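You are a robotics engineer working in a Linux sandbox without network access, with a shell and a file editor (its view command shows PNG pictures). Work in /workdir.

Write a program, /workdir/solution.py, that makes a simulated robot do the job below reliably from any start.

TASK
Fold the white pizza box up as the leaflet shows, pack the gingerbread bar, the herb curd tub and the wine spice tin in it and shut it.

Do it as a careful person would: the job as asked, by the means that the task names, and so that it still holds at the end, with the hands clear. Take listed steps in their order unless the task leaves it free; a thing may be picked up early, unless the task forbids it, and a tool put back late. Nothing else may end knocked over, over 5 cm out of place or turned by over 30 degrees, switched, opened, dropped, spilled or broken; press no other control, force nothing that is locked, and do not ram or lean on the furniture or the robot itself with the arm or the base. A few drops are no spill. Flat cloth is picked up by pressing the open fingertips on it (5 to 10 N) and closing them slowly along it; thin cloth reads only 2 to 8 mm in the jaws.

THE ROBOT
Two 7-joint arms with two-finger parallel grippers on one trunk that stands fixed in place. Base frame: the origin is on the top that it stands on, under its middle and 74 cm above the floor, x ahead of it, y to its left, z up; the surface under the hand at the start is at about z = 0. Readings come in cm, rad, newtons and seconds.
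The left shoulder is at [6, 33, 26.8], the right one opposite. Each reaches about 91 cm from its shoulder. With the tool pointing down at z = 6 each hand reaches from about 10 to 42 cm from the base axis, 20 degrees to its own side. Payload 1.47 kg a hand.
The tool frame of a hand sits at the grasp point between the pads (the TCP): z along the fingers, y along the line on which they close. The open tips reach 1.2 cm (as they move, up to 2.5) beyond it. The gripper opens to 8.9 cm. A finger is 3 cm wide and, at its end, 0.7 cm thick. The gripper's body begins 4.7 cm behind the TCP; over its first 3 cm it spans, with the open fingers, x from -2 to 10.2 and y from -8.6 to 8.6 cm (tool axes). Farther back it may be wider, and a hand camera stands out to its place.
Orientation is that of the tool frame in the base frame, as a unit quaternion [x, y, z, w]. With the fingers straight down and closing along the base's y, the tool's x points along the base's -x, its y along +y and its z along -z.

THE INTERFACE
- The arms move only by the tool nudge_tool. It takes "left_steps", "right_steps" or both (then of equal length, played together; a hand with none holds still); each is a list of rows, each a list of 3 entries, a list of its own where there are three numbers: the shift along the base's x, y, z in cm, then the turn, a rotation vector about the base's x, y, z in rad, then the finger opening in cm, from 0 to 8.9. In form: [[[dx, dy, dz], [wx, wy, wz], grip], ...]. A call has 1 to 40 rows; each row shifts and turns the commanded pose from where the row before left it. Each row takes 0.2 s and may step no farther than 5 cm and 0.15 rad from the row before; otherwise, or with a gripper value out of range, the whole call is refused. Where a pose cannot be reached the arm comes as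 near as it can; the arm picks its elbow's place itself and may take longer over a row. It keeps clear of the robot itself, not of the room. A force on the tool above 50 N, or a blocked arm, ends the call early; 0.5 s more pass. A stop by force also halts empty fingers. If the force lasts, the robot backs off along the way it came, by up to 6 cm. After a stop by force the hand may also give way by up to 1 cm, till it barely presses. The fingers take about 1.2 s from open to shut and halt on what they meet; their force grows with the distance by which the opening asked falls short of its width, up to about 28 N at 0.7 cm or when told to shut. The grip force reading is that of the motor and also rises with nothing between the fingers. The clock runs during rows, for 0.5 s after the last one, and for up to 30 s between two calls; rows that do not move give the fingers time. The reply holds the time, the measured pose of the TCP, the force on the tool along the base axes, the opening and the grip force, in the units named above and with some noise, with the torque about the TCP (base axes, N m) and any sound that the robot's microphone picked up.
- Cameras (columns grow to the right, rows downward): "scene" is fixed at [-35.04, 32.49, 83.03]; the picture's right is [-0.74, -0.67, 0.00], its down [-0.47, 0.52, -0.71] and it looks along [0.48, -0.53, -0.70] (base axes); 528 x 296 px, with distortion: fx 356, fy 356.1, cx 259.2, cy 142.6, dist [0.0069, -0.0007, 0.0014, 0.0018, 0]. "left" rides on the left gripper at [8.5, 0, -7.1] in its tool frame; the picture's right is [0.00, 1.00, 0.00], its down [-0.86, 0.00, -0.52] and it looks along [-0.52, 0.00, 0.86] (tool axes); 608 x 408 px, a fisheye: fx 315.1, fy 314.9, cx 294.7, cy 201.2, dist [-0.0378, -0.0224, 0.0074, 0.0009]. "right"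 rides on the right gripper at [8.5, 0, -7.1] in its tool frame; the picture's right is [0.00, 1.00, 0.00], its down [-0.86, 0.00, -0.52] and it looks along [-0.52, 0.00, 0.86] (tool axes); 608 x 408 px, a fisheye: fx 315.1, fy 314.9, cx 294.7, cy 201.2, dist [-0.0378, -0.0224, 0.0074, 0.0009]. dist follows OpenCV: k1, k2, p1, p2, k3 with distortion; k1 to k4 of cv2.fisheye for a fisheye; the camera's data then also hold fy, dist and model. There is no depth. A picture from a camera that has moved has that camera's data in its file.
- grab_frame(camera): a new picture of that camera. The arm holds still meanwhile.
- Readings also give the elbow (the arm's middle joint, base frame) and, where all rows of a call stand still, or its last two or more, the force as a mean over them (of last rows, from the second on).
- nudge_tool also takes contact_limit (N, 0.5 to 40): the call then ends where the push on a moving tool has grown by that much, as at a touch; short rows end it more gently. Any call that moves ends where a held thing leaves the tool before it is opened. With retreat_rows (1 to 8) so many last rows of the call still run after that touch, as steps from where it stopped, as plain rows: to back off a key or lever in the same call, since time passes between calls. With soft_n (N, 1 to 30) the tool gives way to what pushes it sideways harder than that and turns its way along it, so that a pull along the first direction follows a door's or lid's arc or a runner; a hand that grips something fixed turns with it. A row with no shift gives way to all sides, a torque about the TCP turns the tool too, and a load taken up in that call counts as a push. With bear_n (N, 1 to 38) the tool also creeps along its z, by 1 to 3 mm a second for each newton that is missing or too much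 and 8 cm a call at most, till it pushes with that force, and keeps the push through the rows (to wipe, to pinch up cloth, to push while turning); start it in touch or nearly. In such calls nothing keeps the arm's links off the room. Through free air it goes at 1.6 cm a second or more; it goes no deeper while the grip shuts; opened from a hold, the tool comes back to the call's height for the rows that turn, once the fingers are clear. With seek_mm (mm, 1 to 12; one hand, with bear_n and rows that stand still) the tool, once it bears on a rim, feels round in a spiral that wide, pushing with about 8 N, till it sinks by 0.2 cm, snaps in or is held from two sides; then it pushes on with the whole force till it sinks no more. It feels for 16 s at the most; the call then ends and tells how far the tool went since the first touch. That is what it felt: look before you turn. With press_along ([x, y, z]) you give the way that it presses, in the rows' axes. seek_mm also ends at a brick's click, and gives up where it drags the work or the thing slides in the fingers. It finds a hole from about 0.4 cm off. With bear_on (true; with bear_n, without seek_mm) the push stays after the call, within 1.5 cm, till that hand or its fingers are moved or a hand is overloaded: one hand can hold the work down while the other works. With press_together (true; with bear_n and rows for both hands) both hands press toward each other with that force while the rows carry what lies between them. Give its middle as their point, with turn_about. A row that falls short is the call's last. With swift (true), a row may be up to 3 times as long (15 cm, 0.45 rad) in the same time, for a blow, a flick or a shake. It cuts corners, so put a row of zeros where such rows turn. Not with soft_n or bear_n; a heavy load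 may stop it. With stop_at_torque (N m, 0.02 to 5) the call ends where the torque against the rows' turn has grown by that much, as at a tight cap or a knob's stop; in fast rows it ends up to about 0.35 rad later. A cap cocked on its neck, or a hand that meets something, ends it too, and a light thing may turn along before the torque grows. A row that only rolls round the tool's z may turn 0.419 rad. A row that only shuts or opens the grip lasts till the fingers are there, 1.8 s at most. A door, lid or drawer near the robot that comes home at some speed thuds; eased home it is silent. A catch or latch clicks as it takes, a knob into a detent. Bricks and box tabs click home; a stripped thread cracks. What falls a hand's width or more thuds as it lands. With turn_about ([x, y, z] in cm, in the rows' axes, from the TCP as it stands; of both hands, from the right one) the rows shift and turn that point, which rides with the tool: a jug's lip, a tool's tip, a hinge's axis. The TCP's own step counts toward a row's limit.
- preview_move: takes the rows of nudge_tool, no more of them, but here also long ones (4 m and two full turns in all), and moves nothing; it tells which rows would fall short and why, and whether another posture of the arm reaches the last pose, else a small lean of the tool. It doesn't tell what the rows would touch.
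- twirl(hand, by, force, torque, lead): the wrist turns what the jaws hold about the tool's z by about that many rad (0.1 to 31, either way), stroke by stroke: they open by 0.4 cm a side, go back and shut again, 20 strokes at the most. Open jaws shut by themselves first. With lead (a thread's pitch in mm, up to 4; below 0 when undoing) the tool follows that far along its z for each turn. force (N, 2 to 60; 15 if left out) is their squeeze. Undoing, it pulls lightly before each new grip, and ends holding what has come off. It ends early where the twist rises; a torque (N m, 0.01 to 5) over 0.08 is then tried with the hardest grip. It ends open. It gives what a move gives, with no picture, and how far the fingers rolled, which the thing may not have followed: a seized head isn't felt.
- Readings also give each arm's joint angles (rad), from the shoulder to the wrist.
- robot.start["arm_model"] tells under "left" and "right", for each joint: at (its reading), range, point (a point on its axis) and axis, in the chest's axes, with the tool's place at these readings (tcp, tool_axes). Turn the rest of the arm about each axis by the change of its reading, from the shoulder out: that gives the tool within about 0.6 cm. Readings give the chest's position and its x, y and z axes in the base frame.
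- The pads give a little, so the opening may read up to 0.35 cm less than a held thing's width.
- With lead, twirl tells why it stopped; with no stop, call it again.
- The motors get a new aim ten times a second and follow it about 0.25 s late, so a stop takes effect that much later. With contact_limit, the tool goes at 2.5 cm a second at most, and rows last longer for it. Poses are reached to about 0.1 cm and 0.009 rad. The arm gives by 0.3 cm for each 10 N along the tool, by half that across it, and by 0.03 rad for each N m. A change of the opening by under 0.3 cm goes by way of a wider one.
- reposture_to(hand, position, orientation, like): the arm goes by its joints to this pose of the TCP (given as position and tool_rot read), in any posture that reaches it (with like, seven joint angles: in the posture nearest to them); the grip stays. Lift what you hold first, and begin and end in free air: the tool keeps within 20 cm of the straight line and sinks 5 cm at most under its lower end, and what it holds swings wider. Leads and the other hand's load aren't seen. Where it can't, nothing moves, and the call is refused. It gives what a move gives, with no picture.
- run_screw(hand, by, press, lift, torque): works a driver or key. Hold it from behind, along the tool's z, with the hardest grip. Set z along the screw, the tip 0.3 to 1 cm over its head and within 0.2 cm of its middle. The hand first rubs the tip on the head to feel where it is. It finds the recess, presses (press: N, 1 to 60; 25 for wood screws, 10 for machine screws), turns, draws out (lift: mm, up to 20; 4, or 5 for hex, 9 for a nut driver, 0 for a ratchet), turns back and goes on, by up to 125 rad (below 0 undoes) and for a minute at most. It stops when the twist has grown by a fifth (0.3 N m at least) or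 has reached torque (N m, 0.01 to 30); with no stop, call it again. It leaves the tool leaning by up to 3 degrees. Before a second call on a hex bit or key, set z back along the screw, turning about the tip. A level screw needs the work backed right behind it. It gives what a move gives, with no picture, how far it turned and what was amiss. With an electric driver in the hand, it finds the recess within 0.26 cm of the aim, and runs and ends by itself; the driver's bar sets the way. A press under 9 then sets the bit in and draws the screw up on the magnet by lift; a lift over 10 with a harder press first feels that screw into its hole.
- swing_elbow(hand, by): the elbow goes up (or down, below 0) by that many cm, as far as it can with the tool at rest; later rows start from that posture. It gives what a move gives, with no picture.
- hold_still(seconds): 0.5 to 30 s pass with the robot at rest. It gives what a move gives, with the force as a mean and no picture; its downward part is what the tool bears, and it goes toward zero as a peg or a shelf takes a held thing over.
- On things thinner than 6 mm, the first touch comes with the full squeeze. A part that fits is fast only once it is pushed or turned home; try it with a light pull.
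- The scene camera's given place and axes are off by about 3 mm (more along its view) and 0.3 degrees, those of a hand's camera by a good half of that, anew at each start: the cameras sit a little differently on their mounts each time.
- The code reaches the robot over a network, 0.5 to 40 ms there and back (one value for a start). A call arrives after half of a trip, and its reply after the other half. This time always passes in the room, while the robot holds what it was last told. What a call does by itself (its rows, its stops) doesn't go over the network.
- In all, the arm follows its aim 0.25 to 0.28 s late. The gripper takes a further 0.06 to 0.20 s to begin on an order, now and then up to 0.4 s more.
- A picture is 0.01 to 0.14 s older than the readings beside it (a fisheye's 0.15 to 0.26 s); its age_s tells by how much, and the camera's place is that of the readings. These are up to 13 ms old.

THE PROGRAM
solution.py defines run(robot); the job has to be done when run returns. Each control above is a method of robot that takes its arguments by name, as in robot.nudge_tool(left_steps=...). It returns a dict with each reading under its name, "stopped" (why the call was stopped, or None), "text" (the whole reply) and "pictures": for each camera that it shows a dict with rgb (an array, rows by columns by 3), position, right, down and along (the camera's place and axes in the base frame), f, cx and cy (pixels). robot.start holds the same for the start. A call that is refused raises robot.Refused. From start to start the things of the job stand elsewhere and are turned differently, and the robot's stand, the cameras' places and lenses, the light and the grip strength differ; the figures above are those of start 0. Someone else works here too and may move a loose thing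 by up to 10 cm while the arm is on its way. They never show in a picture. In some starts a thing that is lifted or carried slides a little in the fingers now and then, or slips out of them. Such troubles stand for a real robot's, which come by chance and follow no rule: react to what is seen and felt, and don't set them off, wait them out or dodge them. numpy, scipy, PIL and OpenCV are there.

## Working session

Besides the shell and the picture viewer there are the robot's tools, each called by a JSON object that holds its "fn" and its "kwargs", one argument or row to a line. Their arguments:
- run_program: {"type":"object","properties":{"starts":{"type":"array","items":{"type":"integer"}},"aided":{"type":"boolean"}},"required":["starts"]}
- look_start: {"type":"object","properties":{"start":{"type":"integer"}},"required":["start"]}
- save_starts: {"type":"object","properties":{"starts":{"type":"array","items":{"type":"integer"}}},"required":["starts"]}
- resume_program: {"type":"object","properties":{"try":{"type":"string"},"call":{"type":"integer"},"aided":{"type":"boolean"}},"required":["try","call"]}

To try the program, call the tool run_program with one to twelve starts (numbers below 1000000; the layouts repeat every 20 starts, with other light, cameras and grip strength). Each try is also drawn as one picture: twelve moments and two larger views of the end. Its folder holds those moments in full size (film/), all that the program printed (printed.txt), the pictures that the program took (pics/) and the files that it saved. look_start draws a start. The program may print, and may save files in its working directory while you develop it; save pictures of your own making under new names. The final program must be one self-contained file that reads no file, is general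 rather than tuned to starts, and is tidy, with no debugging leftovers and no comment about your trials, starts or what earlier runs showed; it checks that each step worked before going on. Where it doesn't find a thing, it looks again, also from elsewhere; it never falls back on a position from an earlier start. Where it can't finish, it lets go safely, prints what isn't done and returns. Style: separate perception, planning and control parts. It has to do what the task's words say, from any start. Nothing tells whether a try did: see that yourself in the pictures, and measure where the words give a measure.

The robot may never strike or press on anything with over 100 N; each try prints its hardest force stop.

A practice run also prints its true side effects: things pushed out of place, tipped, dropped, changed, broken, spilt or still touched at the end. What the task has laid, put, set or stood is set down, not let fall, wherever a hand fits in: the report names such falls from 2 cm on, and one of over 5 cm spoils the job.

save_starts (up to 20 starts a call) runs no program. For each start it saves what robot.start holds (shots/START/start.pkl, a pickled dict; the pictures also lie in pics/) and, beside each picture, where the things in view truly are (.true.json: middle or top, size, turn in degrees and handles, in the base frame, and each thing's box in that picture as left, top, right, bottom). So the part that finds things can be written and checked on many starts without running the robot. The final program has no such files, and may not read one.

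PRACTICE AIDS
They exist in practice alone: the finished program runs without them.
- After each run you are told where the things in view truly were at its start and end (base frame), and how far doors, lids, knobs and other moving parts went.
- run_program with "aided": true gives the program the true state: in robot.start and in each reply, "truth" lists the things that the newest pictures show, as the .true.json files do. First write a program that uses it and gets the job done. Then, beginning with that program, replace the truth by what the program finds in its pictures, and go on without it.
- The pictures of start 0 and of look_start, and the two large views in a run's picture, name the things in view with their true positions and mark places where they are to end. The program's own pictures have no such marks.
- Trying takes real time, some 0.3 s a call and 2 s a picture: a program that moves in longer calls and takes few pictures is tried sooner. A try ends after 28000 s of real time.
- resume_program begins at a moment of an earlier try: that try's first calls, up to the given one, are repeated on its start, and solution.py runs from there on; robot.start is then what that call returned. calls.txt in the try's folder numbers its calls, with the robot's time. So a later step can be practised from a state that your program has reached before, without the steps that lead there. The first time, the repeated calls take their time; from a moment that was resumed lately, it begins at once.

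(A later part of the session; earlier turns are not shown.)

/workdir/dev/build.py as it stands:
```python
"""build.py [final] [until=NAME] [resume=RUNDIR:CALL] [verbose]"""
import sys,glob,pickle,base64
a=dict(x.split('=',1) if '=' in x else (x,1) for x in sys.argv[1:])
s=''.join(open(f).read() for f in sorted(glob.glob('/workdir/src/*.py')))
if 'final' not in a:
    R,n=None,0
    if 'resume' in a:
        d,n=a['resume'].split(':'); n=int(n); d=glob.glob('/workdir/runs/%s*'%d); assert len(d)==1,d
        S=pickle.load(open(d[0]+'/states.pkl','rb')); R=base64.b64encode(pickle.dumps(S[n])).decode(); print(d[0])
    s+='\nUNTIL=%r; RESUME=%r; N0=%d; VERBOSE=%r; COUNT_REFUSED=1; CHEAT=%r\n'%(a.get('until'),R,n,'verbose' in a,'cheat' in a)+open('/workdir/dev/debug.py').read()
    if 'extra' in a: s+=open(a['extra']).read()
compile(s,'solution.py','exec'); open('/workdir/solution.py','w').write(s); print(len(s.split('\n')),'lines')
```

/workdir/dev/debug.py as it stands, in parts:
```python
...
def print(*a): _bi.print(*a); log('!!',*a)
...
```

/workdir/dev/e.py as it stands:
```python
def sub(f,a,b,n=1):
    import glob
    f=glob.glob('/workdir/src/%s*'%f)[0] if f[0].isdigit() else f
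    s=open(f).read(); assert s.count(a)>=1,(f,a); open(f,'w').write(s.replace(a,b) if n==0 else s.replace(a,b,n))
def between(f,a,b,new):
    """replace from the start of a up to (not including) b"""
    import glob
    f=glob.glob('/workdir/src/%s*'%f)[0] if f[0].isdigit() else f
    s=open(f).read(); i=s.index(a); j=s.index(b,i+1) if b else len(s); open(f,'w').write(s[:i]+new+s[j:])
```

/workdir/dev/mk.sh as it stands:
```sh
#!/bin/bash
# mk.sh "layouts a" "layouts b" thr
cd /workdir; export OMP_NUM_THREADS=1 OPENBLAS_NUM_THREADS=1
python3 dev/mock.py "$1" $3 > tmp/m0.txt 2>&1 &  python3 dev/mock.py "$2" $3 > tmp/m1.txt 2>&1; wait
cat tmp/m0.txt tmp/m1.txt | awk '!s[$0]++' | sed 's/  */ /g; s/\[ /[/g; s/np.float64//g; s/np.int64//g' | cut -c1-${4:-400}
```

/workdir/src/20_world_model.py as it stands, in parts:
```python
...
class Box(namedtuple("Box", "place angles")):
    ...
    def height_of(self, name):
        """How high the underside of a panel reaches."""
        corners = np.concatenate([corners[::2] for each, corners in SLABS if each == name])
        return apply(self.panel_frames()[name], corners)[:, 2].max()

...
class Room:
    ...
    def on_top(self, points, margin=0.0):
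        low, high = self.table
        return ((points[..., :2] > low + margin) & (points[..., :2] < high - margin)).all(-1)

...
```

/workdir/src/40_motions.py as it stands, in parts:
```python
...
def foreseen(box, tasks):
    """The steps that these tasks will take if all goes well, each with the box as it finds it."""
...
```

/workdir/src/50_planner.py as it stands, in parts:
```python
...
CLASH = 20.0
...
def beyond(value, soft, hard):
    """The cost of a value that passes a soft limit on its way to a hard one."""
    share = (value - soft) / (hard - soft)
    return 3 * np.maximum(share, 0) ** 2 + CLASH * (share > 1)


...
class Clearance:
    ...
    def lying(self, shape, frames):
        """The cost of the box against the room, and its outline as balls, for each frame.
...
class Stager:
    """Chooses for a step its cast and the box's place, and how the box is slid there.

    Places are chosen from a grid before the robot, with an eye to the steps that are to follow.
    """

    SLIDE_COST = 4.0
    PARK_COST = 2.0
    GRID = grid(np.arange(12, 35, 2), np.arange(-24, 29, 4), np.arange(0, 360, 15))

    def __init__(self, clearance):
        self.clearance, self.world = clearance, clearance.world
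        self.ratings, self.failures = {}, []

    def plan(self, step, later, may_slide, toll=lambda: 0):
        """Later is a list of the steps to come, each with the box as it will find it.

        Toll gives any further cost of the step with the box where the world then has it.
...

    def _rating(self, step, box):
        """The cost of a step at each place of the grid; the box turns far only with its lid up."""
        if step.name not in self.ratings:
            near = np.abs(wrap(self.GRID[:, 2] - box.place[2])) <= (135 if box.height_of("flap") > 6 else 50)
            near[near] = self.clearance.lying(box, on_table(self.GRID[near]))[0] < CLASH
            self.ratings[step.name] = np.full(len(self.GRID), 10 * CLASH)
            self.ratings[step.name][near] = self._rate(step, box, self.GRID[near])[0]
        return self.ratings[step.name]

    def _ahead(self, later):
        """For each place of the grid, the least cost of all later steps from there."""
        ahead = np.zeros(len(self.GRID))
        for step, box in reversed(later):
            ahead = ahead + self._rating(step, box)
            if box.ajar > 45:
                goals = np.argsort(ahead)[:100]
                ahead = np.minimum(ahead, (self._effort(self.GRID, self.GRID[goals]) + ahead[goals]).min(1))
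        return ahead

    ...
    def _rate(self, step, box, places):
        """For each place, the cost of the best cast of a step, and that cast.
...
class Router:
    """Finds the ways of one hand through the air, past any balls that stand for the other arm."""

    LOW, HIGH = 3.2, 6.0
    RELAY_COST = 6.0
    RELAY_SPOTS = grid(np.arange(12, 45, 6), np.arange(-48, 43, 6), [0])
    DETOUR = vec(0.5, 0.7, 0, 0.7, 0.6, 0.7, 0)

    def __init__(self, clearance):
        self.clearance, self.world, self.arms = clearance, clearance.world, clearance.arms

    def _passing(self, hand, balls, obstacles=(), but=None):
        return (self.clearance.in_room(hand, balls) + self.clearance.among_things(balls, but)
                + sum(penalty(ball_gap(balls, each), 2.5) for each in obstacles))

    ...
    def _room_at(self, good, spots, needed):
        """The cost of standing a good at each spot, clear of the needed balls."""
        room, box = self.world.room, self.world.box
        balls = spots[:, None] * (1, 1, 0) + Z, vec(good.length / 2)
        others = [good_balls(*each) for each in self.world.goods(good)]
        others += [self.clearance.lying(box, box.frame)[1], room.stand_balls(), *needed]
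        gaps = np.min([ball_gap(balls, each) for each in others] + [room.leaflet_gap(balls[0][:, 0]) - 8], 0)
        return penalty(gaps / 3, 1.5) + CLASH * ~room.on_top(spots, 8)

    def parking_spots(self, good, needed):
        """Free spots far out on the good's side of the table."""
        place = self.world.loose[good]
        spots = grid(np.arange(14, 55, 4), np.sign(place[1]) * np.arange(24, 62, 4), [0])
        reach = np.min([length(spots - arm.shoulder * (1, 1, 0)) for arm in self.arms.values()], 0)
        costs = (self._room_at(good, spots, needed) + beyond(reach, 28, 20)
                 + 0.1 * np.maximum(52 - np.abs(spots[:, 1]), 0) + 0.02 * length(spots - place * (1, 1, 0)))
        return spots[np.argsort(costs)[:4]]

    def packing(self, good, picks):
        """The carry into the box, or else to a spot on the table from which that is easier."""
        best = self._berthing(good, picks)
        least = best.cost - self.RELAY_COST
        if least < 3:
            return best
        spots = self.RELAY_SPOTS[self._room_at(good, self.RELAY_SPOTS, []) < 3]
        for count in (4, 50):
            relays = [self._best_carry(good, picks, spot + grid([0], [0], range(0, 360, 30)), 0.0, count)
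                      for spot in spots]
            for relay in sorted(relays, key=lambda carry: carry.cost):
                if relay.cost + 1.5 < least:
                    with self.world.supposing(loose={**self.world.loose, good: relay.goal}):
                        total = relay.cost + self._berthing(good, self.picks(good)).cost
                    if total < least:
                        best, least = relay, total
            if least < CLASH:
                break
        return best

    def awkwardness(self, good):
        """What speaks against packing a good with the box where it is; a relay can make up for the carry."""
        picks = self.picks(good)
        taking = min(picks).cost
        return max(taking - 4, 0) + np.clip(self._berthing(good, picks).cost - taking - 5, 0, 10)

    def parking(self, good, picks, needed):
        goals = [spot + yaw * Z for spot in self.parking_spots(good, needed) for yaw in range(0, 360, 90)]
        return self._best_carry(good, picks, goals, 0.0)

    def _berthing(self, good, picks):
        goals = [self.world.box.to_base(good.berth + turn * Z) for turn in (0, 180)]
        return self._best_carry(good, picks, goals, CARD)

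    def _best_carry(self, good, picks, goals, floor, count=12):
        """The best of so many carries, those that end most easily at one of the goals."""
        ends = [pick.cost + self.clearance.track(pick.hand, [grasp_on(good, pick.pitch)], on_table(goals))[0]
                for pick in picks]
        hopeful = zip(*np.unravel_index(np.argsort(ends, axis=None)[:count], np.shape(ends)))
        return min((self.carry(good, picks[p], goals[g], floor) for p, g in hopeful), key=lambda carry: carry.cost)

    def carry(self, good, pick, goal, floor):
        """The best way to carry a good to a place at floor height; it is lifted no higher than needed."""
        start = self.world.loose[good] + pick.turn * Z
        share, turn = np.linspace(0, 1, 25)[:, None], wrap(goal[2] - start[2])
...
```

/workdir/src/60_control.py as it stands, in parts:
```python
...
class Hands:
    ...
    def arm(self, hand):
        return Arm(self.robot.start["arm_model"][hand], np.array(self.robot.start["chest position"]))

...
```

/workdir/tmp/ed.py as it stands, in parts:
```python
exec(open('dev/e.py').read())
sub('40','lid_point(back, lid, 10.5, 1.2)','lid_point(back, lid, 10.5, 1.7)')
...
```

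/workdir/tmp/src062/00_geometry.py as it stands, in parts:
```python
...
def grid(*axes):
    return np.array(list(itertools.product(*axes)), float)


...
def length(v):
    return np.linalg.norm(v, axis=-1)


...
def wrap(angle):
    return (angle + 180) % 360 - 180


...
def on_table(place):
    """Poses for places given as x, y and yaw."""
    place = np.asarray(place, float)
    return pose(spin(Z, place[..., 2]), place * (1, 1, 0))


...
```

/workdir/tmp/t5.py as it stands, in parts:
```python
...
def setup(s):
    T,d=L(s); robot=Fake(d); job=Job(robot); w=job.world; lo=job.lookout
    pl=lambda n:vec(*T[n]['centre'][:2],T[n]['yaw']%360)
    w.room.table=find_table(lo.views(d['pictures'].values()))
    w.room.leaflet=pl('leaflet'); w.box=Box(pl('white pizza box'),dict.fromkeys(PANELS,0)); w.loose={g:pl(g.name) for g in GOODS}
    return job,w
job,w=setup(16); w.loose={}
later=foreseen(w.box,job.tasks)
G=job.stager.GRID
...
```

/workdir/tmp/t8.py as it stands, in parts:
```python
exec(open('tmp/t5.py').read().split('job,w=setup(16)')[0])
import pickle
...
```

```bash
cd /workdir && sed -n '/^class WingPeg/,$p' src/40_motions.py
```

```text
class WingPeg(Motion):
    """One of two closed hands that squeeze the wings and carry the lid until they are inside.

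    A stance is the angles of the back wall and the lid, and how far the hands pull ahead of
    them, which keeps the back wall upright so that the wings pass the back ears.
    """

    STANCES = ((55, 30, 0.8), (72, 42, 3.0), (86, 52, 5.0), (90, 62, 6.0), (90, 74, 6.2))

    def __init__(self, sx, back, lid, camera_out, leans, splay):
        self.sx, self.start, self.leans, self.splay = sx, (back, lid, 0), leans, splay
        self.sense = 1 if camera_out else -1
        self.cost = 0.5 * (not camera_out) + np.abs(np.subtract(leans, 12)) @ (0.04, 0.02)
        self.touches = ["lid", "flap", wing_of(sx), side_of(sx)]
        self.beside = self.at(self.start, 10.8)
        self.keys = [self.beside.shifted(5 * Z), self.beside, self.at(self.start), self.at(self.STANCES[1]),
                     self.at(self.STANCES[2]), self.at(self.STANCES[-1], 9.8), self.at(self.STANCES[-1], 9.8).shifted(7 * Z)]

    def at(self, stance, out=7.15):
        back, lid, pull = stance
        point = lid_point(back, lid, 10.5, 1.7) + self.sx * out * X - pull * Y
        lean = np.interp(back + lid, (114, 163), self.leans)
        rotation = spin(X, lean) @ down(self.sense * self.sx * X, self.splay * self.sx * X)
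        return tip_at(point, rotation, across=-self.sense * PAD_HALF_WIDTH)


def closing_lid_point(ajar, along, outward=0.0):
    """A point along the lid, and off it, as it stands ajar by an angle on the upright back wall."""
    return vec(0, 8.85, 4.95) + along * slope(180 - ajar) + outward * slope(90 - ajar)


class LidFinger(Motion):
    """Closed fingers that press the lid down."""

    touches = [*LID_CHAIN, wing_of(-1), wing_of(1)]

    def __init__(self, camera, lean, ajar, along):
        self.rotation = down(camera, 12 * Y + lean * X)
        self.ajar, self.along, self.cost = ajar, along, abs(lean) / 20
        self.keys = [self.at(ajar, 5), self.at(4), self.at(8, 7)]

    def at(self, ajar, off=0.0):
        lift = PAD_HALF_WIDTH * abs(self.rotation[2, 0]) * Z
        return finger_corner(closing_lid_point(ajar, self.along, off) + lift, self.rotation, -Y)


class FlapFinger(Motion):
    """Closed fingers that fold the flap under the lid and guide it behind the front wall."""

    touches = ["lid", "flap", *FRONT]

    def __init__(self, camera, lean, ajar):
        self.rotation = down(camera, -20 * Y + lean * X)
        self.ajar, self.cost = ajar, abs(lean) / 20
        self.lowest = 6.15 + 1.2 * abs(sin(lean))
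        self.keys = [self.at(ajar, 20, 4), self.at(ajar), self.at(8), self.at(8).shifted(7 * Z - 5 * Y)]

    def at(self, ajar, droop=102, off=0.0):
        """The way on the flap as it droops by an angle; it keeps above the front wall."""
        edge = closing_lid_point(ajar, LID)
        reach = min(2.9, (edge[2] - self.lowest) / sin(droop))
        point = edge + reach * slope(180 + droop) + (0.15 + off) * slope(90 + droop)
        return finger_corner(point, self.rotation, Y)


def grasp_on(good, pitch):
    """The way that grips a good, in the good's frame, leaning by pitch toward the camera."""
    height = max(good.grasp_height, 0.3 + PAD_HALF_WIDTH * abs(sin(pitch)))
    point = height * Z + (height - good.height / 2) * np.tan(np.radians(pitch)) * X
    return tip_at(point, down(X, pitch * X), good.width)


class Berthing(Motion):
    """Sets a good down at its berth in the box."""

    def __init__(self, good, turn):
        berth = shift(CARD * Z) @ on_table(good.berth + turn * Z)
        grasp = grasp_on(good, 0).carried(berth).opened(good.width + 0.8)
        self.keys = [grasp.shifted(7 * Z), grasp]


# ======================================================================================
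# Planning: the steps of the leaflet
# ======================================================================================

class Step(namedtuple("Step", "name action casts shapes outcomes doubts")):
    """One thing to do to the box.

    A cast is one choice of (hand, motion) pairs that does it, by the action of that name. Shapes
    are folds that the box goes through, outcomes those it may be left in (the wanted one first),
    and doubts the spreads of the angles that are measured afterwards.
    """


def either_way(workers, helpers):
    return [((hand, worker), (other(hand), helper))
            for worker in workers for helper in helpers for hand in HANDS]


def either_hand(motions):
    return [((hand, motion),) for motion in motions for hand in HANDS]


def holders(spots, leans=(0 * Z,)):
    return [Press(x, y, camera, lean) for x, y in spots for lean in leans for camera in (X, -X, Y, -Y)]


def side_step(sx, box):
    """A flat side is peeled off the table first, with the holder in line with the push."""
    name, casts = side_of(sx), []
    if box.angles[name] < 9:
        for y in (-4.5, 0, 4.5):
            helpers = holders([(-sx * x, 0.8 * y) for x in (1.5, 3)], [-sx * a * X for a in (8, 18)])
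            casts += either_way([side_peel(sx, y, s * Y) for s in SIGNS], helpers)
        return Step(f"lift the {name}", "peel", casts, [{name: 10}, {name: 52}],
                    [{name: 19}, {}], {name: 12})
    for y in (-4.5, 4.5):
        spots = [(-sx * x, -np.sign(y) * across) for x, across in ((5.5, 1), (4.5, 4), (2.5, 5))]
        helpers = holders(spots, [0 * Z, -10 * sx * X, -10 * np.sign(y) * Y])
        casts += either_way([SideFold(sx, y, s * Y, box.angles[name]) for s in SIGNS], helpers)
    ears = [ear_of(sx, sy) for sy in SIGNS]
    return Step(f"fold up the {name}", "fold_side", casts, [{name: 10}, {name: 60}, {name: 140}],
                [{name: 92, **dict.fromkeys(ears, -40)}, {name: 76, **dict.fromkeys(ears, -15)}, {name: 55}, {}],
                {name: 10, **dict.fromkeys(ears, 10)})


def ear_step(sx, sy, box):
    name = ear_of(sx, sy)
    workers = [EarFold(sx, sy, camera) for camera in (X, -X, Y, -Y)]
    helpers = holders([(0, -6.5 * sy), (0, -11 * sy), (-4 * sx, -5 * sy), (0, 10 + 12 * (sy > 0))])
    return Step(f"fold in the {name}", "fold_ear", either_way(workers, helpers), [{}],
                [{name: 82}, {name: 50}, {name: 10}, {}], {name: 12, side_of(sx): 4})


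def front_folds(*angles):
    return dict(zip(FRONT, angles))


def front_step(box):
    """The flat front wall is curled first, so that the fingers can get under it."""
    if box.height_of("inner wall") < 0.9:
        casts = [cast for sx in SIGNS for cast in either_way(
            [front_peel(4.4 * sx, s * X) for s in SIGNS], holders([(3.5 * sx, 0), (3.5 * sx, 5)]))]
        return Step("lift the front wall", "peel", casts, [front_folds(5, 40, 0)],
                    [front_folds(2, 8, 8), {}], front_folds(3, 8, 8))
    casts = [cast for sx in SIGNS for cast in either_way(
        [FrontRoll(sx, tilt) for tilt in (-8, 0, 8)],
        holders([(0, 7.5), (-2 * sx, 7.5)], [0 * Z, 10 * Y, 15 * X, -15 * X]))]
    return Step("roll the front wall into its slots", "roll_front", casts,
                [front_folds(10, 0, 0), front_folds(50, 10, 10), front_folds(90, 20, 20)],
                [front_folds(90, 83, 96), front_folds(40, 50, 35), front_folds(20, 50, 30), front_folds(30, 15, 15), {}],
                front_folds(8, 8, 8))


def lid_folds(*angles):
    return dict(zip(LID_CHAIN, angles))


def flap_grips(capture, stances, skews, tilt=0):
    return [FlapGrip(s * skew, camera, capture, stances, tilt)
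            for skew in skews for s in SIGNS for camera in (X, -X)]


def lid_holders(y=-3):
    return holders([(-3, y), (3, y)], [0 * Z, -10 * Y, 10 * X, -10 * X])


def lid_step(box):
    """While the lid lies flat, the tray is tipped so that the other hand can take the flap."""
    back, lid, flap = box.stance
    if box.height_of("flap") < 6:
        workers = flap_grips((back - 5, lid - 4, 34), [(25, 8, 15), (42, 8, 8), (60, 8, 0), (36, 6, 0)],
                             (0, 10, 25, 40), TrayTilt.TILT)
        helpers = [TrayTilt(sx, s * X) for sx in SIGNS for s in SIGNS]
        return Step("lift the lid", "lift_lid", either_way(workers, helpers),
                    [lid_folds(6, 0), lid_folds(20, 0), lid_folds(60, 8)],
                    [lid_folds(26, 4, 3), lid_folds(5, 16, 3), {}], lid_folds(12, 6, 10))
    stances = [(40, 8, 0), (60, 8, 0), (78, 8, -4), (92, 10, -8), (52, 8, 0)]
    return Step("raise the back wall and the lid", "raise_lid",
                either_way(flap_grips(box.stance, stances, (10, 25, 40)), lid_holders(-1.5)),
                [{}, lid_folds(60, 8), lid_folds(90, 12)], [lid_folds(40, 6, 0), {}], lid_folds(12, 8, 10))


def flap_step(box):
    stances = [(56, 48, -10), (38, 20, 30), (35, 14, 75), (34, 14, 115), (38, 19, 60)]
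    return Step("crease the lid and fold in the flap", "bend_lid",
                either_way(flap_grips(box.stance, stances, (10, 25, 40)), lid_holders()),
                [{}, lid_folds(56, 48), lid_folds(34, 14)],
                [lid_folds(39, 15, 58), lid_folds(39, 15, 20), {}], lid_folds(8, 8, 15))


def wing_step(sx, box):
    name = wing_of(sx)
    workers = [WingGrip(sx, s, *box.stance[:2], box.angles[name]) for s in SIGNS]
    return Step(f"fold in the {name}", "fold_wing", either_way(workers, lid_holders()), [{}],
                [{name: 64}, {name: 30}, {}], {name: 12, **lid_folds(5, 5)})


def berth_step(good):
    casts = either_hand([Berthing(good, turn) for turn in (0, 180)])
    return Step(f"pack the {good.name}", None, casts, [{}], [{}], {})


def lies_well(good, place, to_come):
    """Tells whether a good at a place in the box frame is inside and leaves the others their room."""
    rim = apply(on_table(place), good_rim(good))
    inside = (np.abs(rim[:, :2] - 0.3 * Y[:2]) < (7.2, 7.7)).all()
    return inside and all((np.abs(rim - each.berth)[:, :2] > (each.length / 2, each.width / 2 + 1.1)).any(1).all()
                          for each in to_come)


PEG_LEANS = ((25, 25), (12, 12), (12, -12), (0, 0), (0, -12), (0, -25))
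PEG_SPLAYS = ((True, 5), (False, 10))
HALF_SHUT = {**lid_folds(85, 66), wing_of(-1): 88, wing_of(1): 88}
SHUT = {**HALF_SHUT, **lid_folds(88, 92, 87)}


def tucked(box):
    return box.ajar < 11 and box.angles["flap"] > 78


def closing_step(box):
    """The lid is lowered until its wings are inside, its flap is tucked in, and it is pressed."""
    if box.ajar > 55:
        pegs = [[WingPeg(sx, *box.stance[:2], camera_out, leans, splay) for camera_out, splay in PEG_SPLAYS
                 for leans in PEG_LEANS] for sx in SIGNS]
        return Step("lower the lid with its wings inside", "lower_lid", either_way(*pegs),
                    [{}, lid_folds(72, 42), HALF_SHUT], [HALF_SHUT, lid_folds(50, 35), {}], lid_folds(8, 12, 12))
    if tucked(box):
        pressers = [LidFinger(camera, lean, box.ajar, 12) for camera in (X, -X) for lean in (-12, 0, 12)]
        return Step("press the lid shut", "press_lid", either_hand(pressers), [{}], [SHUT, {}], lid_folds(4, 6))
    guides = [FlapFinger(s * X, lean, min(box.ajar, 22)) for s in SIGNS for lean in (-20, -10, 0, 10, 20)]
    pressers = [LidFinger(s * X, lean, box.ajar, 5) for s in SIGNS for lean in (-12, 0, 12)]
    return Step("tuck in the flap", "tuck_flap", either_way(guides, pressers), [{}],
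                [lid_folds(88, 85, 91), lid_folds(86, 80, 88), lid_folds(87, 72, 62), {}, lid_folds(45, 30)],
                lid_folds(4, 6, 8))


def sliding_casts(box, turn):
    """The box is slid by a side that stands, or else by pressing on it; one hand can't turn it so."""
    standing = [sx for sx in SIGNS if abs(box.angles[side_of(sx)] - 90) < 15]
    if standing:
        return either_hand([SideGrip(sx, y, s * Y) for sx in standing for y in (0, -4, 4) for s in SIGNS])
    sides = [10.5 * sx for sx in SIGNS if box.angles[side_of(sx)] < 5]
    spots = [*itertools.product((-5, 5), (-16, -11, -4, 4, 11, 20)), *itertools.product(sides, (-11, -5, 0, 6))]
    presses = {spot: holders([spot]) for spot in spots}
    casts = [cast for a, b in itertools.combinations(spots, 2) if 11 <= abs(a[1] - b[1]) <= 24
             for cast in either_way(presses[a], presses[b])]
    if abs(turn) < 8:
        casts += either_hand([Press(x, y, camera, cost=2) for x in (-5, 0, 5) for y in (-4, 4)
                              for camera in (X, -X, Y, -Y)])
    return casts


class Task(namedtuple("Task", "name next_step done")):
    """A line of the leaflet: next_step(box) gives what is to do for it, until done(box)."""


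def fold_task(name, next_step, least):
    return Task(f"folding the {name}", next_step, lambda box: box.angles[name] >= least)


FOLDING = [*(fold_task(side_of(sx), partial(side_step, sx), 84) for sx in SIGNS),
           *(fold_task(ear_of(sx, sy), partial(ear_step, sx, sy), 65) for sy in SIGNS for sx in SIGNS),
           Task("rolling the front wall", front_step, lambda box: sum(map(box.angles.get, FRONT)) > 245),
           fold_task("back wall", lid_step, 27),
           fold_task("flap", flap_step, 42),
           *(fold_task(wing_of(sx), partial(wing_step, sx), 48) for sx in SIGNS)]
CLOSING = [Task("tucking the lid in", closing_step, tucked),
           Task("pressing the lid shut", closing_step, lambda box: box.ajar < 5)]


def foreseen(box, tasks):
    """The steps that these tasks will take if all goes well, each with the box as it finds it."""
    steps = []
    for task in tasks:
        while not task.done(box):
            steps.append((task.next_step(box), box))
            box = box.folded(steps[-1][0].outcomes[0])
    return steps
```

```bash
cd /workdir && python3 - <<'E'
exec(open('dev/e.py').read())
between('50','    def _rating(self, step, box):','    def _ahead(self, later):','''    def _rating(self, step, box):
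        """The cost of a step at each place of the grid.

        The box turns far only with its lid up, and it drifts to its front as the lid is lowered.
        """
        if step.name not in self.ratings:
            near = np.abs(wrap(self.GRID[:, 2] - box.place[2])) <= (135 if box.height_of("flap") > 6 else 50)
            near[near] = self.clearance.lying(box, on_table(self.GRID[near]))[0] < CLASH
            places = self.GRID[near]
            fronts = -on_table(places)[:, :3, 1]
            costs = [self._rate(step, box, places + drift * fronts)[0]
                     for drift in ((0,) if box.ajar > 45 else self.DRIFTS)]
            self.ratings[step.name] = np.full(len(self.GRID), 10 * CLASH)
            self.ratings[step.name][near] = np.max(costs, 0)
        return self.ratings[step.name]

''')
sub('50','    PARK_COST = 2.0\n','    PARK_COST = 2.0\n    DRIFTS = (0.5, 3.0)\n')
between('50','    def parking_spots(self, good, needed):','    def packing(self, good, picks):','')
between('50','    def parking(self, good, picks, needed):','    def _berthing(self, good, picks):','''    def parking(self, good, picks, needed):
        """The carry to a free spot of the table that is out of the way and within easy reach."""
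        spots, place = self.PARKING_SPOTS, self.world.loose[good]
        reach = np.min([length(spots - arm.shoulder * (1, 1, 0)) for arm in self.arms.values()], 0)
        costs = (self._room_at(good, spots, needed) + beyond(reach, 26, 17)
                 + 0.1 * np.maximum(45 - length(spots - 22 * X), 0) + 0.04 * length(spots - place * (1, 1, 0)))
        best, rated = None, []
        for spot, cost in zip(spots[np.argsort(costs)], np.sort(costs)):
            if best and (cost + min(picks).cost > best.cost - 1 or len(rated) > 25):
                break
            if all(length(spot - each) > 5 for each in rated):
                rated.append(spot)
                carry = self._best_carry(good, picks, spot + grid([0], [0], range(0, 360, 45)), 0.0, 6)
                if best is None or carry.cost + cost < best.cost:
                    best = carry._replace(cost=carry.cost + cost)
        return best

''')
sub('50','CLASH * ~room.on_top(spots, 8)','3 * CLASH * ~room.on_top(spots, good.length / 2 + 3)')
sub('50','    DETOUR = vec','    PARKING_SPOTS = grid(np.arange(2, 57, 2), np.arange(-70, 65, 2), [0])\n    DETOUR = vec')
E
sed -n '/^Good = /,/^def good_balls/p' src/20_world_model.py; dev/mk.sh "(10,8,0,6,14)" "(15,1,16,11,17)" 99 > tmp/mk.txt; sed -E 's/ (peel|side|ear|ront|wing|pk)[LR][0-4]\b//g' tmp/mk.txt
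```

```text
Good = namedtuple("Good", "name length width height grasp_height berth")

BAR = Good("gingerbread bar", 10.0, 4.5, 2.0, 0.5, (0, 4.7, 0))
TUB = Good("herb curd tub", 5.5, 5.5, 2.5, 0.8, (3.3, -2.3, 0))
TIN = Good("wine spice tin", 5.3, 5.3, 2.2, 0.7, (-3.3, -2.3, 0))
GOODS = (BAR, TUB, TIN)


def good_balls(good, place):
10 150s v1 sight 0.95 0.90 >26,0,150(0) wL:54,42(1) >34,24,135(0) >34,28,150(0) lidR4 lidR2 lidR1 >34,20,195(0) gR:24,-6(9) gR:35,15(3) hR:30,21(3) wL:36,23(3) lidL2 flapL1 lidR0
8 77s v2 sight 0.96 0.95 >12,-8,165(1) hL:56,30(2) wL:56,20(2) >24,16,165(0) >34,16,135(0) >26,8,135(1) >24,8,165(1) lidR3 lidR4 lidR3 >30,20,285(0) >26,20,270(0) gR:30,20(6) hL:23,16(8) >34,24,180(0) wR:37,26(3) lidL3 flapL0 lidR0
0 166s v0 sight 0.98 0.97 >18,-8,195(1) >24,-4,180(0) sideR5 >22,-4,180(0) hL:54,32(2) >24,0,180(0) lidR0 lidR0 >26,-4,165(0) lidR0 gR:30,24(37) gL:24,-8(2) hL:23,0(2) wR:29,-2(3) lidR2 flapL1 lidL0
6 86s v1 sight 0.97 1.00 gR:30,-44(2) >24,4,180(0) >24,-4,180(0) >24,4,180(0) lidR0 lidR1 lidR1 wingR7 >24,8,270(0) gR:28,8(2) hR:21,4(3) wL:21,11(2) lidL3 flapL2 lidR0
14 67s v1 sight 0.98 0.97 >22,-12,195(0) hL:54,32(2) >20,-4,195(0) >22,0,180(0) >26,-20,180(0) lidR2 lidR0 lidR0 >16,-4,270(0) gR:20,-4(5) hL:13,-7(4) >22,-16,285(0) wL:18,-13(2) lidL4 flapR24 lidL0
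15 82s v0 sight 0.94 0.82 >12,-12,165(1) hL:54,32(2) wL:44,31(1) >22,4,165(0) >24,8,150(0) >30,8,135(0) >26,4,135(0) >20,4,180(5) lidR2 lidR1 lidR1 >18,8,255(0) >30,8,300(0) gR:34,10(5) hL:29,3(9) wL:26,9(4) lidL4 flapL0 lidR0
1 86s v0 sight 0.98 0.97 >26,-8,180(0) >26,-4,165(0) >22,4,180(0) lidR0 lidR1 lidR1 >26,-4,165(0) >26,-4,150(0) gR:23,-8(4) >26,-4,165(0) hR:23,0(2) wL:29,-2(2) lidR1 flapL1 lidL0
16 79s v7 sight 0.98 0.90 >16,16,180(1) >18,16,165(2) hL:46,38(1) >24,16,165(0) >18,12,150(1) gL:36,-40(3) ~r12 >22,-3,165(4) earL5 >22,16,165(1) >22,12,165(0) lidR10 >24,15,165(0) lidR3 >16,4,180(0) lidR1 >20,16,255(0) gL:24,14(8) hL:16,13(5) wL:18,19(3) lidL6 flapL3 lidR0
11 82s v0 sight 0.97 0.82 hL:54,32(2) >28,11,165(0) >26,-4,165(0) >26,16,165(0) lidR3 lidR2 lidR2 >22,4,255(0) >26,20,270(0) gR:30,20(5) hL:23,16(5) wR:23,23(3) lidL4 flapL3 lidR0
17 190s v2 sight 0.95 0.82 gL:30,-40(3) >22,4,180(0) >22,0,180(0) >24,4,165(0) >20,4,180(0) lidR0 lidR1 lidR1 >24,4,180(0) gR:24,-36(2) >24,4,195(0) gL:25,0(4) >24,4,180(0) hR:20,6(3) wL:27,6(2) lidR2 flapL2 lidL0
```

```bash
cd /workdir && dev/mk.sh "(0,)" "(14,16)" 8 260 | grep -v "^[0-9]" | head -40
```

```text
 carry 0 gingerbread bar 37 Pick(cost=(2.1572828094481227), hand='right', turn=(180), pitch=-24) [9.5 -58.4] box [26. -4. 165.] to [30.9 24. 3.1] strain 1.1 ok True j7 [-2.1 -2.6 -2.7 -2.6 -2.3] leaf 1.3(16, 17) wall 13.3(14, 20) mast 13.4(24, 28) ped 2.0(0, 2
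 tuck in the flap [19.7 -16.6 285. ] lying [0.0]
 right FlapFinger tip[0. -6.4 8. ] cam[-0.9 0.1 -0.3] own 1.0 box 1.5(k2 b2) c [0.4 2.5 23. 0.4] leaf 25.0 mast 3.4 ped 3.0 tab 8.8 j5 [-0.3 -0.4 -0.4 -0.3] j6 [1.5 1.2 1.1 1.5] j7 [0.2 0.1 0.2 0.3] 
 left LidFinger tip[0. 4.6 5.2] cam[1. 0. 0.] own 0.0 box 3.8(k1 b0) c [0. 0. 0.] leaf 11.1 mast 11.7 ped 15.1 tab 8.4 j5 [0.2 0.3 0.2] j6 [1. 0.8 1. ] j7 [-0.4 -0.4 -0.3] 
 hands 5.1 arms 5.1 ((1), (9)) ((1), (9))
 route right 12 [18.1 -31.9 43.4] [18.1 -31.9 43.4] [21.9 -0.5 45. ] [-0.8 -0.9 0. 2.1 0.4 2.3 1. ] [1. -0.2 -0. 1.6 0.2 1.9 2.6] leaf 22.5(9, 18) wall 0.1(0, 22) mast 0.4(16, 1) ped 10.0(0, 3) box 27.9 other 17.9 wrist 11.9 | other at [19.2 31.7 37.3]
 lift the lid [22. 12. 165.] lying [0.0, 0.0, 0.0]
 right FlapGrip tip[-2. 29.4 11.7] cam[-0.8 -0.5 -0.5] own 2.5 box 17.1(k2 b2) c [0. 0.7 0.5 0. 0. 0.4 0. ] leaf 3.8 mast 15.8 ped 2.9 tab 9.3 j5 [0.6 0.7 0.7 0.8 0.7 0.8 0.7] j6 [1.6 1.4 1.4 1.4 1.4 1.5 1.7] j7 [-0.6 -0.5 -0.4 0. 0.4 -0.5 -0.5] 
 left TrayTilt tip[-4.5 -8.3 1.6] cam[-1. 0. -0.2] own 0.0 box 1.3(k1 b5) c [0. 3.8 7.2 0.5] leaf 0.8 mast 13.4 ped 7.2 tab 3.9 j5 [0.1 0.1 0.6 -0.1] j6 [1. 0.6 0.7 0.4] j7 [0.2 0.2 -0.5 0.8] 
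 hands 9.8 arms 9.3 ((4), (8)) ((3), (20))
 carry 16 gingerbread bar 8 Pick(cost=(2.3786652716773116), hand='left', turn=(180), pitch=24) [35.4 -39.4] box [20. 16. 255.] to [24.3 13.9 3.4] strain 0.0 ok True j7 [-2.5 -1.6 -0.9 -0.4 -0.6] leaf 4.3(8, 1) wall 6.5(0, 8) mast 4.4(11, 25) ped 2.0(8, 20) box
```

```bash
cd /workdir && cat > tmp/t9.py <<'E'
src=open('tmp/t5.py').read(); exec(src[:src.index('job,w=setup(16)')])
job,w=setup(14); w.loose={}
later=foreseen(w.box,job.tasks); G=job.stager.GRID
k=np.flatnonzero((G==(22,-16,285)).all(1))[0]
for step,box in later[-3:]:
    r=job.stager._rating(step,box); print(step.name,box.ajar,box.height_of('flap'),r[k],(r<5).sum(),(r<10).sum())
step,box=later[-2]
for d in (0,.5,1,1.5,2,2.4,3,3.5):
    p=G[k]-d*on_table(G[k])[:3,1]; c,casts=job.stager._rate(step,box,p[None]); print(d,c,casts[0][0][0],casts[0][0][1].rotation[:,2])
E
python3 tmp/t9.py
```

```text
lower the lid with its wings inside 126 20.16001565519248 4.159391675347978 13 35
tuck in the flap 29 12.990893570818853 3.9952733854525726 602 695
press the lid shut 7 6.993101610866415 0.0 1248 1295
0 [3.9] right [ 0.3  0.3 -0.9]
0.5 [4.] right [ 0.3  0.3 -0.9]
1 [24.] right [ 0.3  0.3 -0.9]
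1.5 [24.] right [ 0.3  0.3 -0.9]
2 [24.] right [ 0.3  0.3 -0.9]
2.4 [24.] right [ 0.3  0.3 -0.9]
3 [4.] right [ 0.3  0.3 -0.9]
3.5 [4.] right [ 0.3  0.3 -0.9]
```

```bash
cd /workdir && python3 - <<'E'
exec(open('dev/e.py').read())
sub('50','taking - 5, 0, 10)','taking - 5, 0, 16)')
E
python3 dev/build.py; (nohup dev/mk.sh "range(0,20,2)" "range(1,20,2)" 99 > tmp/mk.txt 2>&1 &)
```

```text
2711 lines
```

{"fn": "run_program", "kwargs": {
  "starts": [10,9,15,7],
  "aided": true
}}

```text
start 10: the program ran to its end; ended at 1249 s after 703 calls; force stops 0; side effects: none; picture: runs/070_start10/film.png
truly, at the start (base frame, cm): white pizza box middle [15.3, 4.6, 0.2], turned -177.0 degrees; gingerbread bar middle [8.5, -56.4, 1.0], turned -122.0 degrees; white pizza box inside top [15.3, 4.4, 0.3], turned -177.0 degrees; herb curd tub middle [21.8, 33.5, 1.3], turned 17.0 degrees; wine spice tin middle [35.4, 23.0, 1.1], turned 66.0 degrees; leaflet middle [41.2, -22.7, 13.3], turned -105.0 degrees; white pizza box left lid wing middle [25.9, -16.9, 0.2], turned to 0.0 degrees (shut 90.0, open 0.0); white pizza box left back ear middle [26.4, -5.9, 0.2], turned to 0.0 degrees (shut 90.0, open 0.0); white pizza box left front ear middle [25.4, 16.3, 0.2], turned to -0.0 degrees (shut 90.0, open 0.0); white pizza box lid middle [16.3, -17.0, 0.2], turned to 0.0 degrees (shut 90.0, open 0.0); white pizza box left side middle [25.9, 5.1, 0.2], turned to 0.0 degrees (shut 90.0, open 0.0); white pizza box back wall middle [15.8, -6.5, 0.2], turned to -0.0 degrees (shut 90.0, open 0.0); white pizza box lid flap middle [16.7, -27.1, 0.2], turned to 0.0 degrees (shut 90.0, open 0.0); white pizza box wall top middle [14.7, 18.4, 0.2], turned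 to -0.0 degrees (shut 90.0, open 0.0); white pizza box inner wall middle [14.6, 21.1, 0.2], turned to 0.0 degrees (shut 90.0, open 0.0); white pizza box front wall middle [14.8, 15.7, 0.2], turned to -0.0 degrees (shut 90.0, open 0.0)
truly, at the end (base frame, cm): white pizza box wall top middle [31.2, 30.7, 5.0], turned to 81.5 degrees (shut 90.0, open 0.0); leaflet middle [41.2, -22.7, 13.3], turned -105.0 degrees; white pizza box back wall middle [36.7, 14.6, 2.6], turned to 90.4 degrees (shut 90.0, open 0.0); white pizza box lid flap middle [31.4, 30.0, 3.3], turned to 91.4 degrees (shut 90.0, open 0.0); white pizza box front wall middle [31.1, 31.0, 2.6], turned to 89.5 degrees (shut 90.0, open 0.0); white pizza box inner wall middle [31.3, 30.3, 2.7], turned to 97.6 degrees (shut 90.0, open 0.0); white pizza box lid middle [34.0, 22.3, 5.1], turned to 88.7 degrees (shut 90.0, open 0.0); white pizza box right lid wing middle [26.6, 20.1, 3.2], turned to 87.6 degrees (shut 90.0, open 0.0); white pizza box right side middle [26.1, 20.1, 2.6], turned to 89.1 degrees (shut 90.0, open 0.0); white pizza box left lid wing middle [41.3, 25.2, 3.2], turned to 87.6 degrees (shut 90.0, open 0.0); white pizza box left side middle [41.6, 25.4, 2.6], turned to 89.3 degrees (shut 90.0, open 0.0)
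truly, parts that move: white pizza box left lid wing turns from 90 (shut) to 0 (open) degrees: 0 at the start, 0 to 125 on the way, 87.6 at the end; white pizza box left back ear turns from 90 (shut) to 0 (open) degrees: 0 at the start, -78.8 to 162.4 on the way, 89.6 at the end; white pizza box left front ear turns from 90 (shut) to 0 (open) degrees: -0 at the start, -78.8 to 162.4 on the way, 89.6 at the end; white pizza box lid turns from 90 (shut) to 0 (open) degrees: 0 at the start, -1.4 to 88.7 on the way, 88.7 at the end; white pizza box left side turns from 90 (shut) to 0 (open) degrees: 0 at the start, 0 to 161.1 on the way, 89.3 at the end; white pizza box back wall turns from 90 (shut) to 0 (open) degrees: -0 at the start, -0.2 to 90.5 on the way, 90.4 at the end; white pizza box lid flap turns from 90 (shut) to 0 (open) degrees: 0 at the start, -9.5 to 127.9 on the way, 91.4 at the end; white pizza box wall top turns from 90 (shut) to 0 (open) degrees: -0 at the start, -0 to 97.2 on the way, 81.5 at the end

start 9: the program ran to its end; ended at 1346 s after 748 calls; force stops 1, the hardest at 50 N; side effects: none; picture: runs/070_start9/film.png
truly, at the start (base frame, cm): white pizza box middle [15.9, -10.3, 0.2], turned -173.0 degrees; gingerbread bar middle [3.0, -48.8, 1.0], turned -140.0 degrees; white pizza box inside top [15.9, -10.5, 0.3], turned -173.0 degrees; herb curd tub middle [0.4, 10.0, 1.3], turned 58.0 degrees; wine spice tin middle [19.6, 19.0, 1.1], turned 92.0 degrees; leaflet middle [42.3, -13.8, 13.3], turned -92.0 degrees; white pizza box left side middle [26.3, -8.9, 0.2], turned to 0.0 degrees (shut 90.0, open 0.0); white pizza box left back ear middle [27.8, -19.8, 0.2], turned to 0.0 degrees (shut 90.0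, open 0.0); white pizza box left front ear middle [24.9, 2.2, 0.2], turned to -0.0 degrees (shut 90.0, open 0.0); white pizza box left lid wing middle [28.2, -30.8, 0.2], turned to 0.0 degrees (shut 90.0, open 0.0); white pizza box lid flap middle [20.0, -41.7, 0.2], turned to 0.0 degrees (shut 90.0, open 0.0); white pizza box back wall middle [17.3, -21.3, 0.2], turned to -0.0 degrees (shut 90.0, open 0.0); white pizza box front wall middle [14.4, 0.7, 0.2], turned to -0.0 degrees (shut 90.0, open 0.0); white pizza box wall top middle [14.1, 3.4, 0.2], turned to -0.0 degrees (shut 90.0, open 0.0); white pizza box lid middle [18.7, -31.7, 0.2], turned to 0.0 degrees (shut 90.0, open 0.0); white pizza box inner wall middle [13.7, 6.1, 0.2], turned to 0.0 degrees (shut 90.0, open 0.0)
truly, at the end (base frame, cm): white pizza box right lid wing middle [32.7, 19.3, 3.2], turned to 87.6 degrees (shut 90.0, open 0.0); white pizza box lid middle [31.6, 27.0, 5.1], turned to 88.8 degrees (shut 90.0, open 0.0); white pizza box left lid wing middle [29.9, 34.6, 3.2], turned to 87.6 degrees (shut 90.0, open 0.0); white pizza box wall top middle [23.0, 25.4, 5.0], turned to 82.2 degrees (shut 90.0, open 0.0); white pizza box right side middle [32.6, 18.8, 2.6], turned to 89.1 degrees (shut 90.0, open 0.0); white pizza box left side middle [29.7, 35.0, 2.6], turned to 89.1 degrees (shut 90.0, open 0.0); white pizza box inner wall middle [23.3, 25.5, 2.7], turned to 96.9 degrees (shut 90.0, open 0.0); white pizza box front wall middle [22.6, 25.4, 2.6], turned to 89.4 degrees (shut 90.0, open 0.0); white pizza box back wall middle [39.7, 28.4, 2.6], turned to 90.4 degrees (shut 90.0, open 0.0); leaflet middle [42.3, -13.8, 13.3], turned -92.0 degrees
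truly, parts that move: white pizza box left side turns from 90 (shut) to 0 (open) degrees: 0 at the start, 0 to 161.3 on the way, 89.1 at the end; white pizza box left back ear turns from 90 (shut) to 0 (open) degrees: 0 at the start, -78.8 to 161.5 on the way, 90 at the end; white pizza box left front ear turns from 90 (shut) to 0 (open) degrees: -0 at the start, -78.9 to 161.2 on the way, 89.6 at the end; white pizza box left lid wing turns from 90 (shut) to 0 (open) degrees: 0 at the start, 0 to 124.8 on the way, 87.6 at the end; white pizza box lid flap turns from 90 (shut) to 0 (open) degrees: 0 at the start, -9.9 to 130.2 on the way, 91.3 at the end; white pizza box back wall turns from 90 (shut) to 0 (open) degrees: -0 at the start, -2.7 to 90.5 on the way, 90.4 at the end; white pizza box front wall turns from 90 (shut) to 0 (open) degrees: -0 at the start, -0 to 90.6 on the way, 89.4 at the end; white pizza box wall top turns from 90 (shut) to 0 (open) degrees: -0 at the start, -0 to 97 on the way, 82.2 at the end
Could not crease the lid and fold in the flap, as stopped in row 3 (left hand): the force on the tool passed its limit at 50 N (the readings are from after the stop); the commanded pose is now the measured one.

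start 15: the program ran to its end; ended at 1588 s after 908 calls; force stops 0; side effects: none; picture: runs/070_start15/film.png
truly, at the start (base frame, cm): white pizza box middle [12.1, -15.9, 0.2], turned -177.0 degrees; gingerbread bar middle [24.1, -55.1, 1.0], turned 142.0 degrees; white pizza box inside top [12.1, -16.1, 0.3], turned -177.0 degrees; herb curd tub middle [24.0, 20.5, 1.3], turned 103.0 degrees; wine spice tin middle [23.3, 12.0, 1.1], turned -163.0 degrees; white pizza box left lid wing middle [22.8, -37.3, 0.2], turned to 0.0 degrees (shut 90.0, open 0.0); white pizza box lid flap middle [13.9, -47.6, 0.2], turned to 0.0 degrees (shut 90.0, open 0.0); leaflet middle [42.8, -24.2, 13.3], turned -85.0 degrees; white pizza box lid middle [13.3, -37.5, 0.2], turned to 0.0 degrees (shut 90.0, open 0.0); white pizza box left back ear middle [23.2, -26.3, 0.2], turned to 0.0 degrees (shut 90.0, open 0.0); white pizza box left front ear middle [22.0, -4.1, 0.2], turned to -0.0 degrees (shut 90.0, open 0.0); white pizza box left side middle [22.6, -15.3, 0.2], turned to 0.0 degrees (shut 90.0, open 0.0); white pizza box back wall middle [12.7, -26.9, 0.2], turned to -0.0 degrees (shut 90.0, open 0.0); white pizza box right lid wing middle [3.8, -38.3, 0.2], turned to 0.0 degrees (shut 90.0, open 0.0)
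truly, at the end (base frame, cm): white pizza box left lid wing middle [24.5, 13.9, 3.1], turned to 87.8 degrees (shut 90.0, open 0.0); white pizza box left side middle [23.9, 14.0, 2.6], turned to 89.9 degrees (shut 90.0, open 0.0); white pizza box wall top middle [22.0, 2.5, 5.0], turned to 81.9 degrees (shut 90.0, open 0.0); white pizza box lid middle [29.3, 7.8, 4.9], turned to 92.3 degrees (shut 90.0, open 0.0); white pizza box back wall middle [35.8, 12.6, 2.6], turned to 87.7 degrees (shut 90.0, open 0.0); white pizza box right lid wing middle [33.6, 1.4, 3.1], turned to 87.7 degrees (shut 90.0, open 0.0); white pizza box right side middle [33.5, 0.8, 2.6], turned to 89.3 degrees (shut 90.0, open 0.0); white pizza box lid flap middle [22.6, 3.0, 3.0], turned to 87.4 degrees (shut 90.0, open 0.0); white pizza box inner wall middle [22.3, 2.8, 2.7], turned to 97.2 degrees (shut 90.0, open 0.0); white pizza box front wall middle [21.7, 2.3, 2.6], turned to 89.5 degrees (shut 90.0, open 0.0); leaflet middle [35.7, -32.7, 13.3], turned -68.0 degrees
truly, parts that move: white pizza box left lid wing turns from 90 (shut) to 0 (open) degrees: 0 at the start, 0 to 124.6 on the way, 87.8 at the end; white pizza box lid flap turns from 90 (shut) to 0 (open) degrees: 0 at the start, -9 to 127.2 on the way, 87.4 at the end; white pizza box lid turns from 90 (shut) to 0 (open) degrees: 0 at the start, -1.5 to 92.3 on the way, 92.3 at the end; white pizza box left back ear turns from 90 (shut) to 0 (open) degrees: 0 at the start, -78.8 to 162.1 on the way, 89.2 at the end; white pizza box left front ear turns from 90 (shut) to 0 (open) degrees: -0 at the start, -78.8 to 161.5 on the way, 89.6 at the end; white pizza box left side turns from 90 (shut) to 0 (open) degrees: 0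 at the start, 0 to 161 on the way, 89.9 at the end; white pizza box back wall turns from 90 (shut) to 0 (open) degrees: -0 at the start, -5.3 to 90.5 on the way, 87.7 at the end; white pizza box right lid wing turns from 90 (shut) to 0 (open) degrees: 0 at the start, 0 to 124.8 on the way, 87.7 at the end
Could not pack the herb curd tub, as an arm could not reach its pose.
Could not pack the herb curd tub, as an arm could not reach its pose.
Could not pack the herb curd tub, as an arm could not reach its pose.
Could not pack the herb curd tub, as an arm could not reach its pose.
Could not pack the herb curd tub, as an arm could not reach its pose.
Could not pack the herb curd tub, as an arm could not reach its pose.
Could not pack the herb curd tub, as an arm could not reach its pose.

start 7: the program ran to its end; ended at 1259 s after 719 calls; force stops 1, the hardest at 50 N; side effects: none; picture: runs/070_start7/film.png
truly, at the start (base frame, cm): white pizza box middle [16.3, -14.4, 0.2], turned 170.0 degrees; gingerbread bar middle [29.8, -62.7, 1.0], turned 36.0 degrees; white pizza box inside top [16.3, -14.6, 0.3], turned 170.0 degrees; herb curd tub middle [34.8, 9.8, 1.3], turned -58.0 degrees; wine spice tin middle [10.7, 13.0, 1.1], turned -13.0 degrees; leaflet middle [48.4, -19.9, 13.3], turned -93.0 degrees; white pizza box left front ear middle [28.7, -5.2, 0.2], turned to -0.0 degrees (shut 90.0, open 0.0); white pizza box left lid wing middle [21.8, -37.7, 0.2], turned to 0.0 degrees (shut 90.0, open 0.0); white pizza box left side middle [26.7, -16.3, 0.2], turned to 0.0 degrees (shut 90.0, open 0.0); white pizza box front wall middle [18.3, -3.5, 0.2], turned to -0.0 degrees (shut 90.0, open 0.0); white pizza box wall top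 middle [18.8, -0.8, 0.2], turned to -0.0 degrees (shut 90.0, open 0.0); white pizza box inner wall middle [19.3, 1.8, 0.2], turned to 0.0 degrees (shut 90.0, open 0.0); white pizza box left back ear middle [24.7, -27.1, 0.2], turned to 0.0 degrees (shut 90.0, open 0.0); white pizza box lid flap middle [10.7, -45.6, 0.2], turned to 0.0 degrees (shut 90.0, open 0.0); white pizza box lid middle [12.5, -35.7, 0.2], turned to 0.0 degrees (shut 90.0, open 0.0); white pizza box back wall middle [14.4, -25.3, 0.2], turned to -0.0 degrees (shut 90.0, open 0.0)
truly, at the end (base frame, cm): white pizza box wall top middle [23.1, 6.7, 5.0], turned to 82.6 degrees (shut 90.0, open 0.0); white pizza box lid middle [31.1, 10.7, 5.0], turned to 90.8 degrees (shut 90.0, open 0.0); white pizza box right lid wing middle [34.2, 3.6, 3.2], turned to 87.7 degrees (shut 90.0, open 0.0); white pizza box left lid wing middle [27.3, 17.5, 3.2], turned to 87.8 degrees (shut 90.0, open 0.0); white pizza box right side middle [34.2, 3.1, 2.6], turned to 89.6 degrees (shut 90.0, open 0.0); white pizza box left side middle [26.9, 17.7, 2.6], turned to 89.8 degrees (shut 90.0, open 0.0); white pizza box lid flap middle [23.7, 7.0, 3.1], turned to 89.0 degrees (shut 90.0, open 0.0); white pizza box inner wall middle [23.4, 6.8, 2.7], turned to 96.4 degrees (shut 90.0, open 0.0); white pizza box front wall middle [22.8, 6.5, 2.6], turned to 89.4 degrees (shut 90.0, open 0.0); white pizza box back wall middle [38.3, 14.3, 2.6], turned to 88.7 degrees (shut 90.0, open 0.0); leaflet middle [48.4, -19.9, 13.3], turned -93.0 degrees
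truly, parts that move: white pizza box left front ear turns from 90 (shut) to 0 (open) degrees: -0 at the start, -78.6 to 165.8 on the way, 89.6 at the end; white pizza box left lid wing turns from 90 (shut) to 0 (open) degrees: 0 at the start, 0 to 124.2 on the way, 87.8 at the end; white pizza box left side turns from 90 (shut) to 0 (open) degrees: 0 at the start, 0 to 161 on the way, 89.8 at the end; white pizza box front wall turns from 90 (shut) to 0 (open) degrees: -0 at the start, -0 to 90.6 on the way, 89.4 at the end; white pizza box wall top turns from 90 (shut) to 0 (open) degrees: -0 at the start, -0.1 to 97.3 on the way, 82.6 at the end; white pizza box inner wall turns from 90 (shut) to 0 (open) degrees: 0 at the start, 0 to 107.1 on the way, 96.4 at the end; white pizza box left back ear turns from 90 (shut) to 0 (open) degrees: 0 at the start, -78.6 to 160 on the way, 89.5 at the end; white pizza box lid flap turns from 90 (shut) to 0 (open) degrees: 0 at the start, -9.4 to 126.6 on the way, 89 at the end
Could not fold up the left side, as stopped in row 3 (right hand): the force on the tool passed its limit at 50 N (the readings are from after the stop); the commanded pose is now the measured one.
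Could not pack the herb curd tub, as the fingers did not close on the herb curd tub.
```

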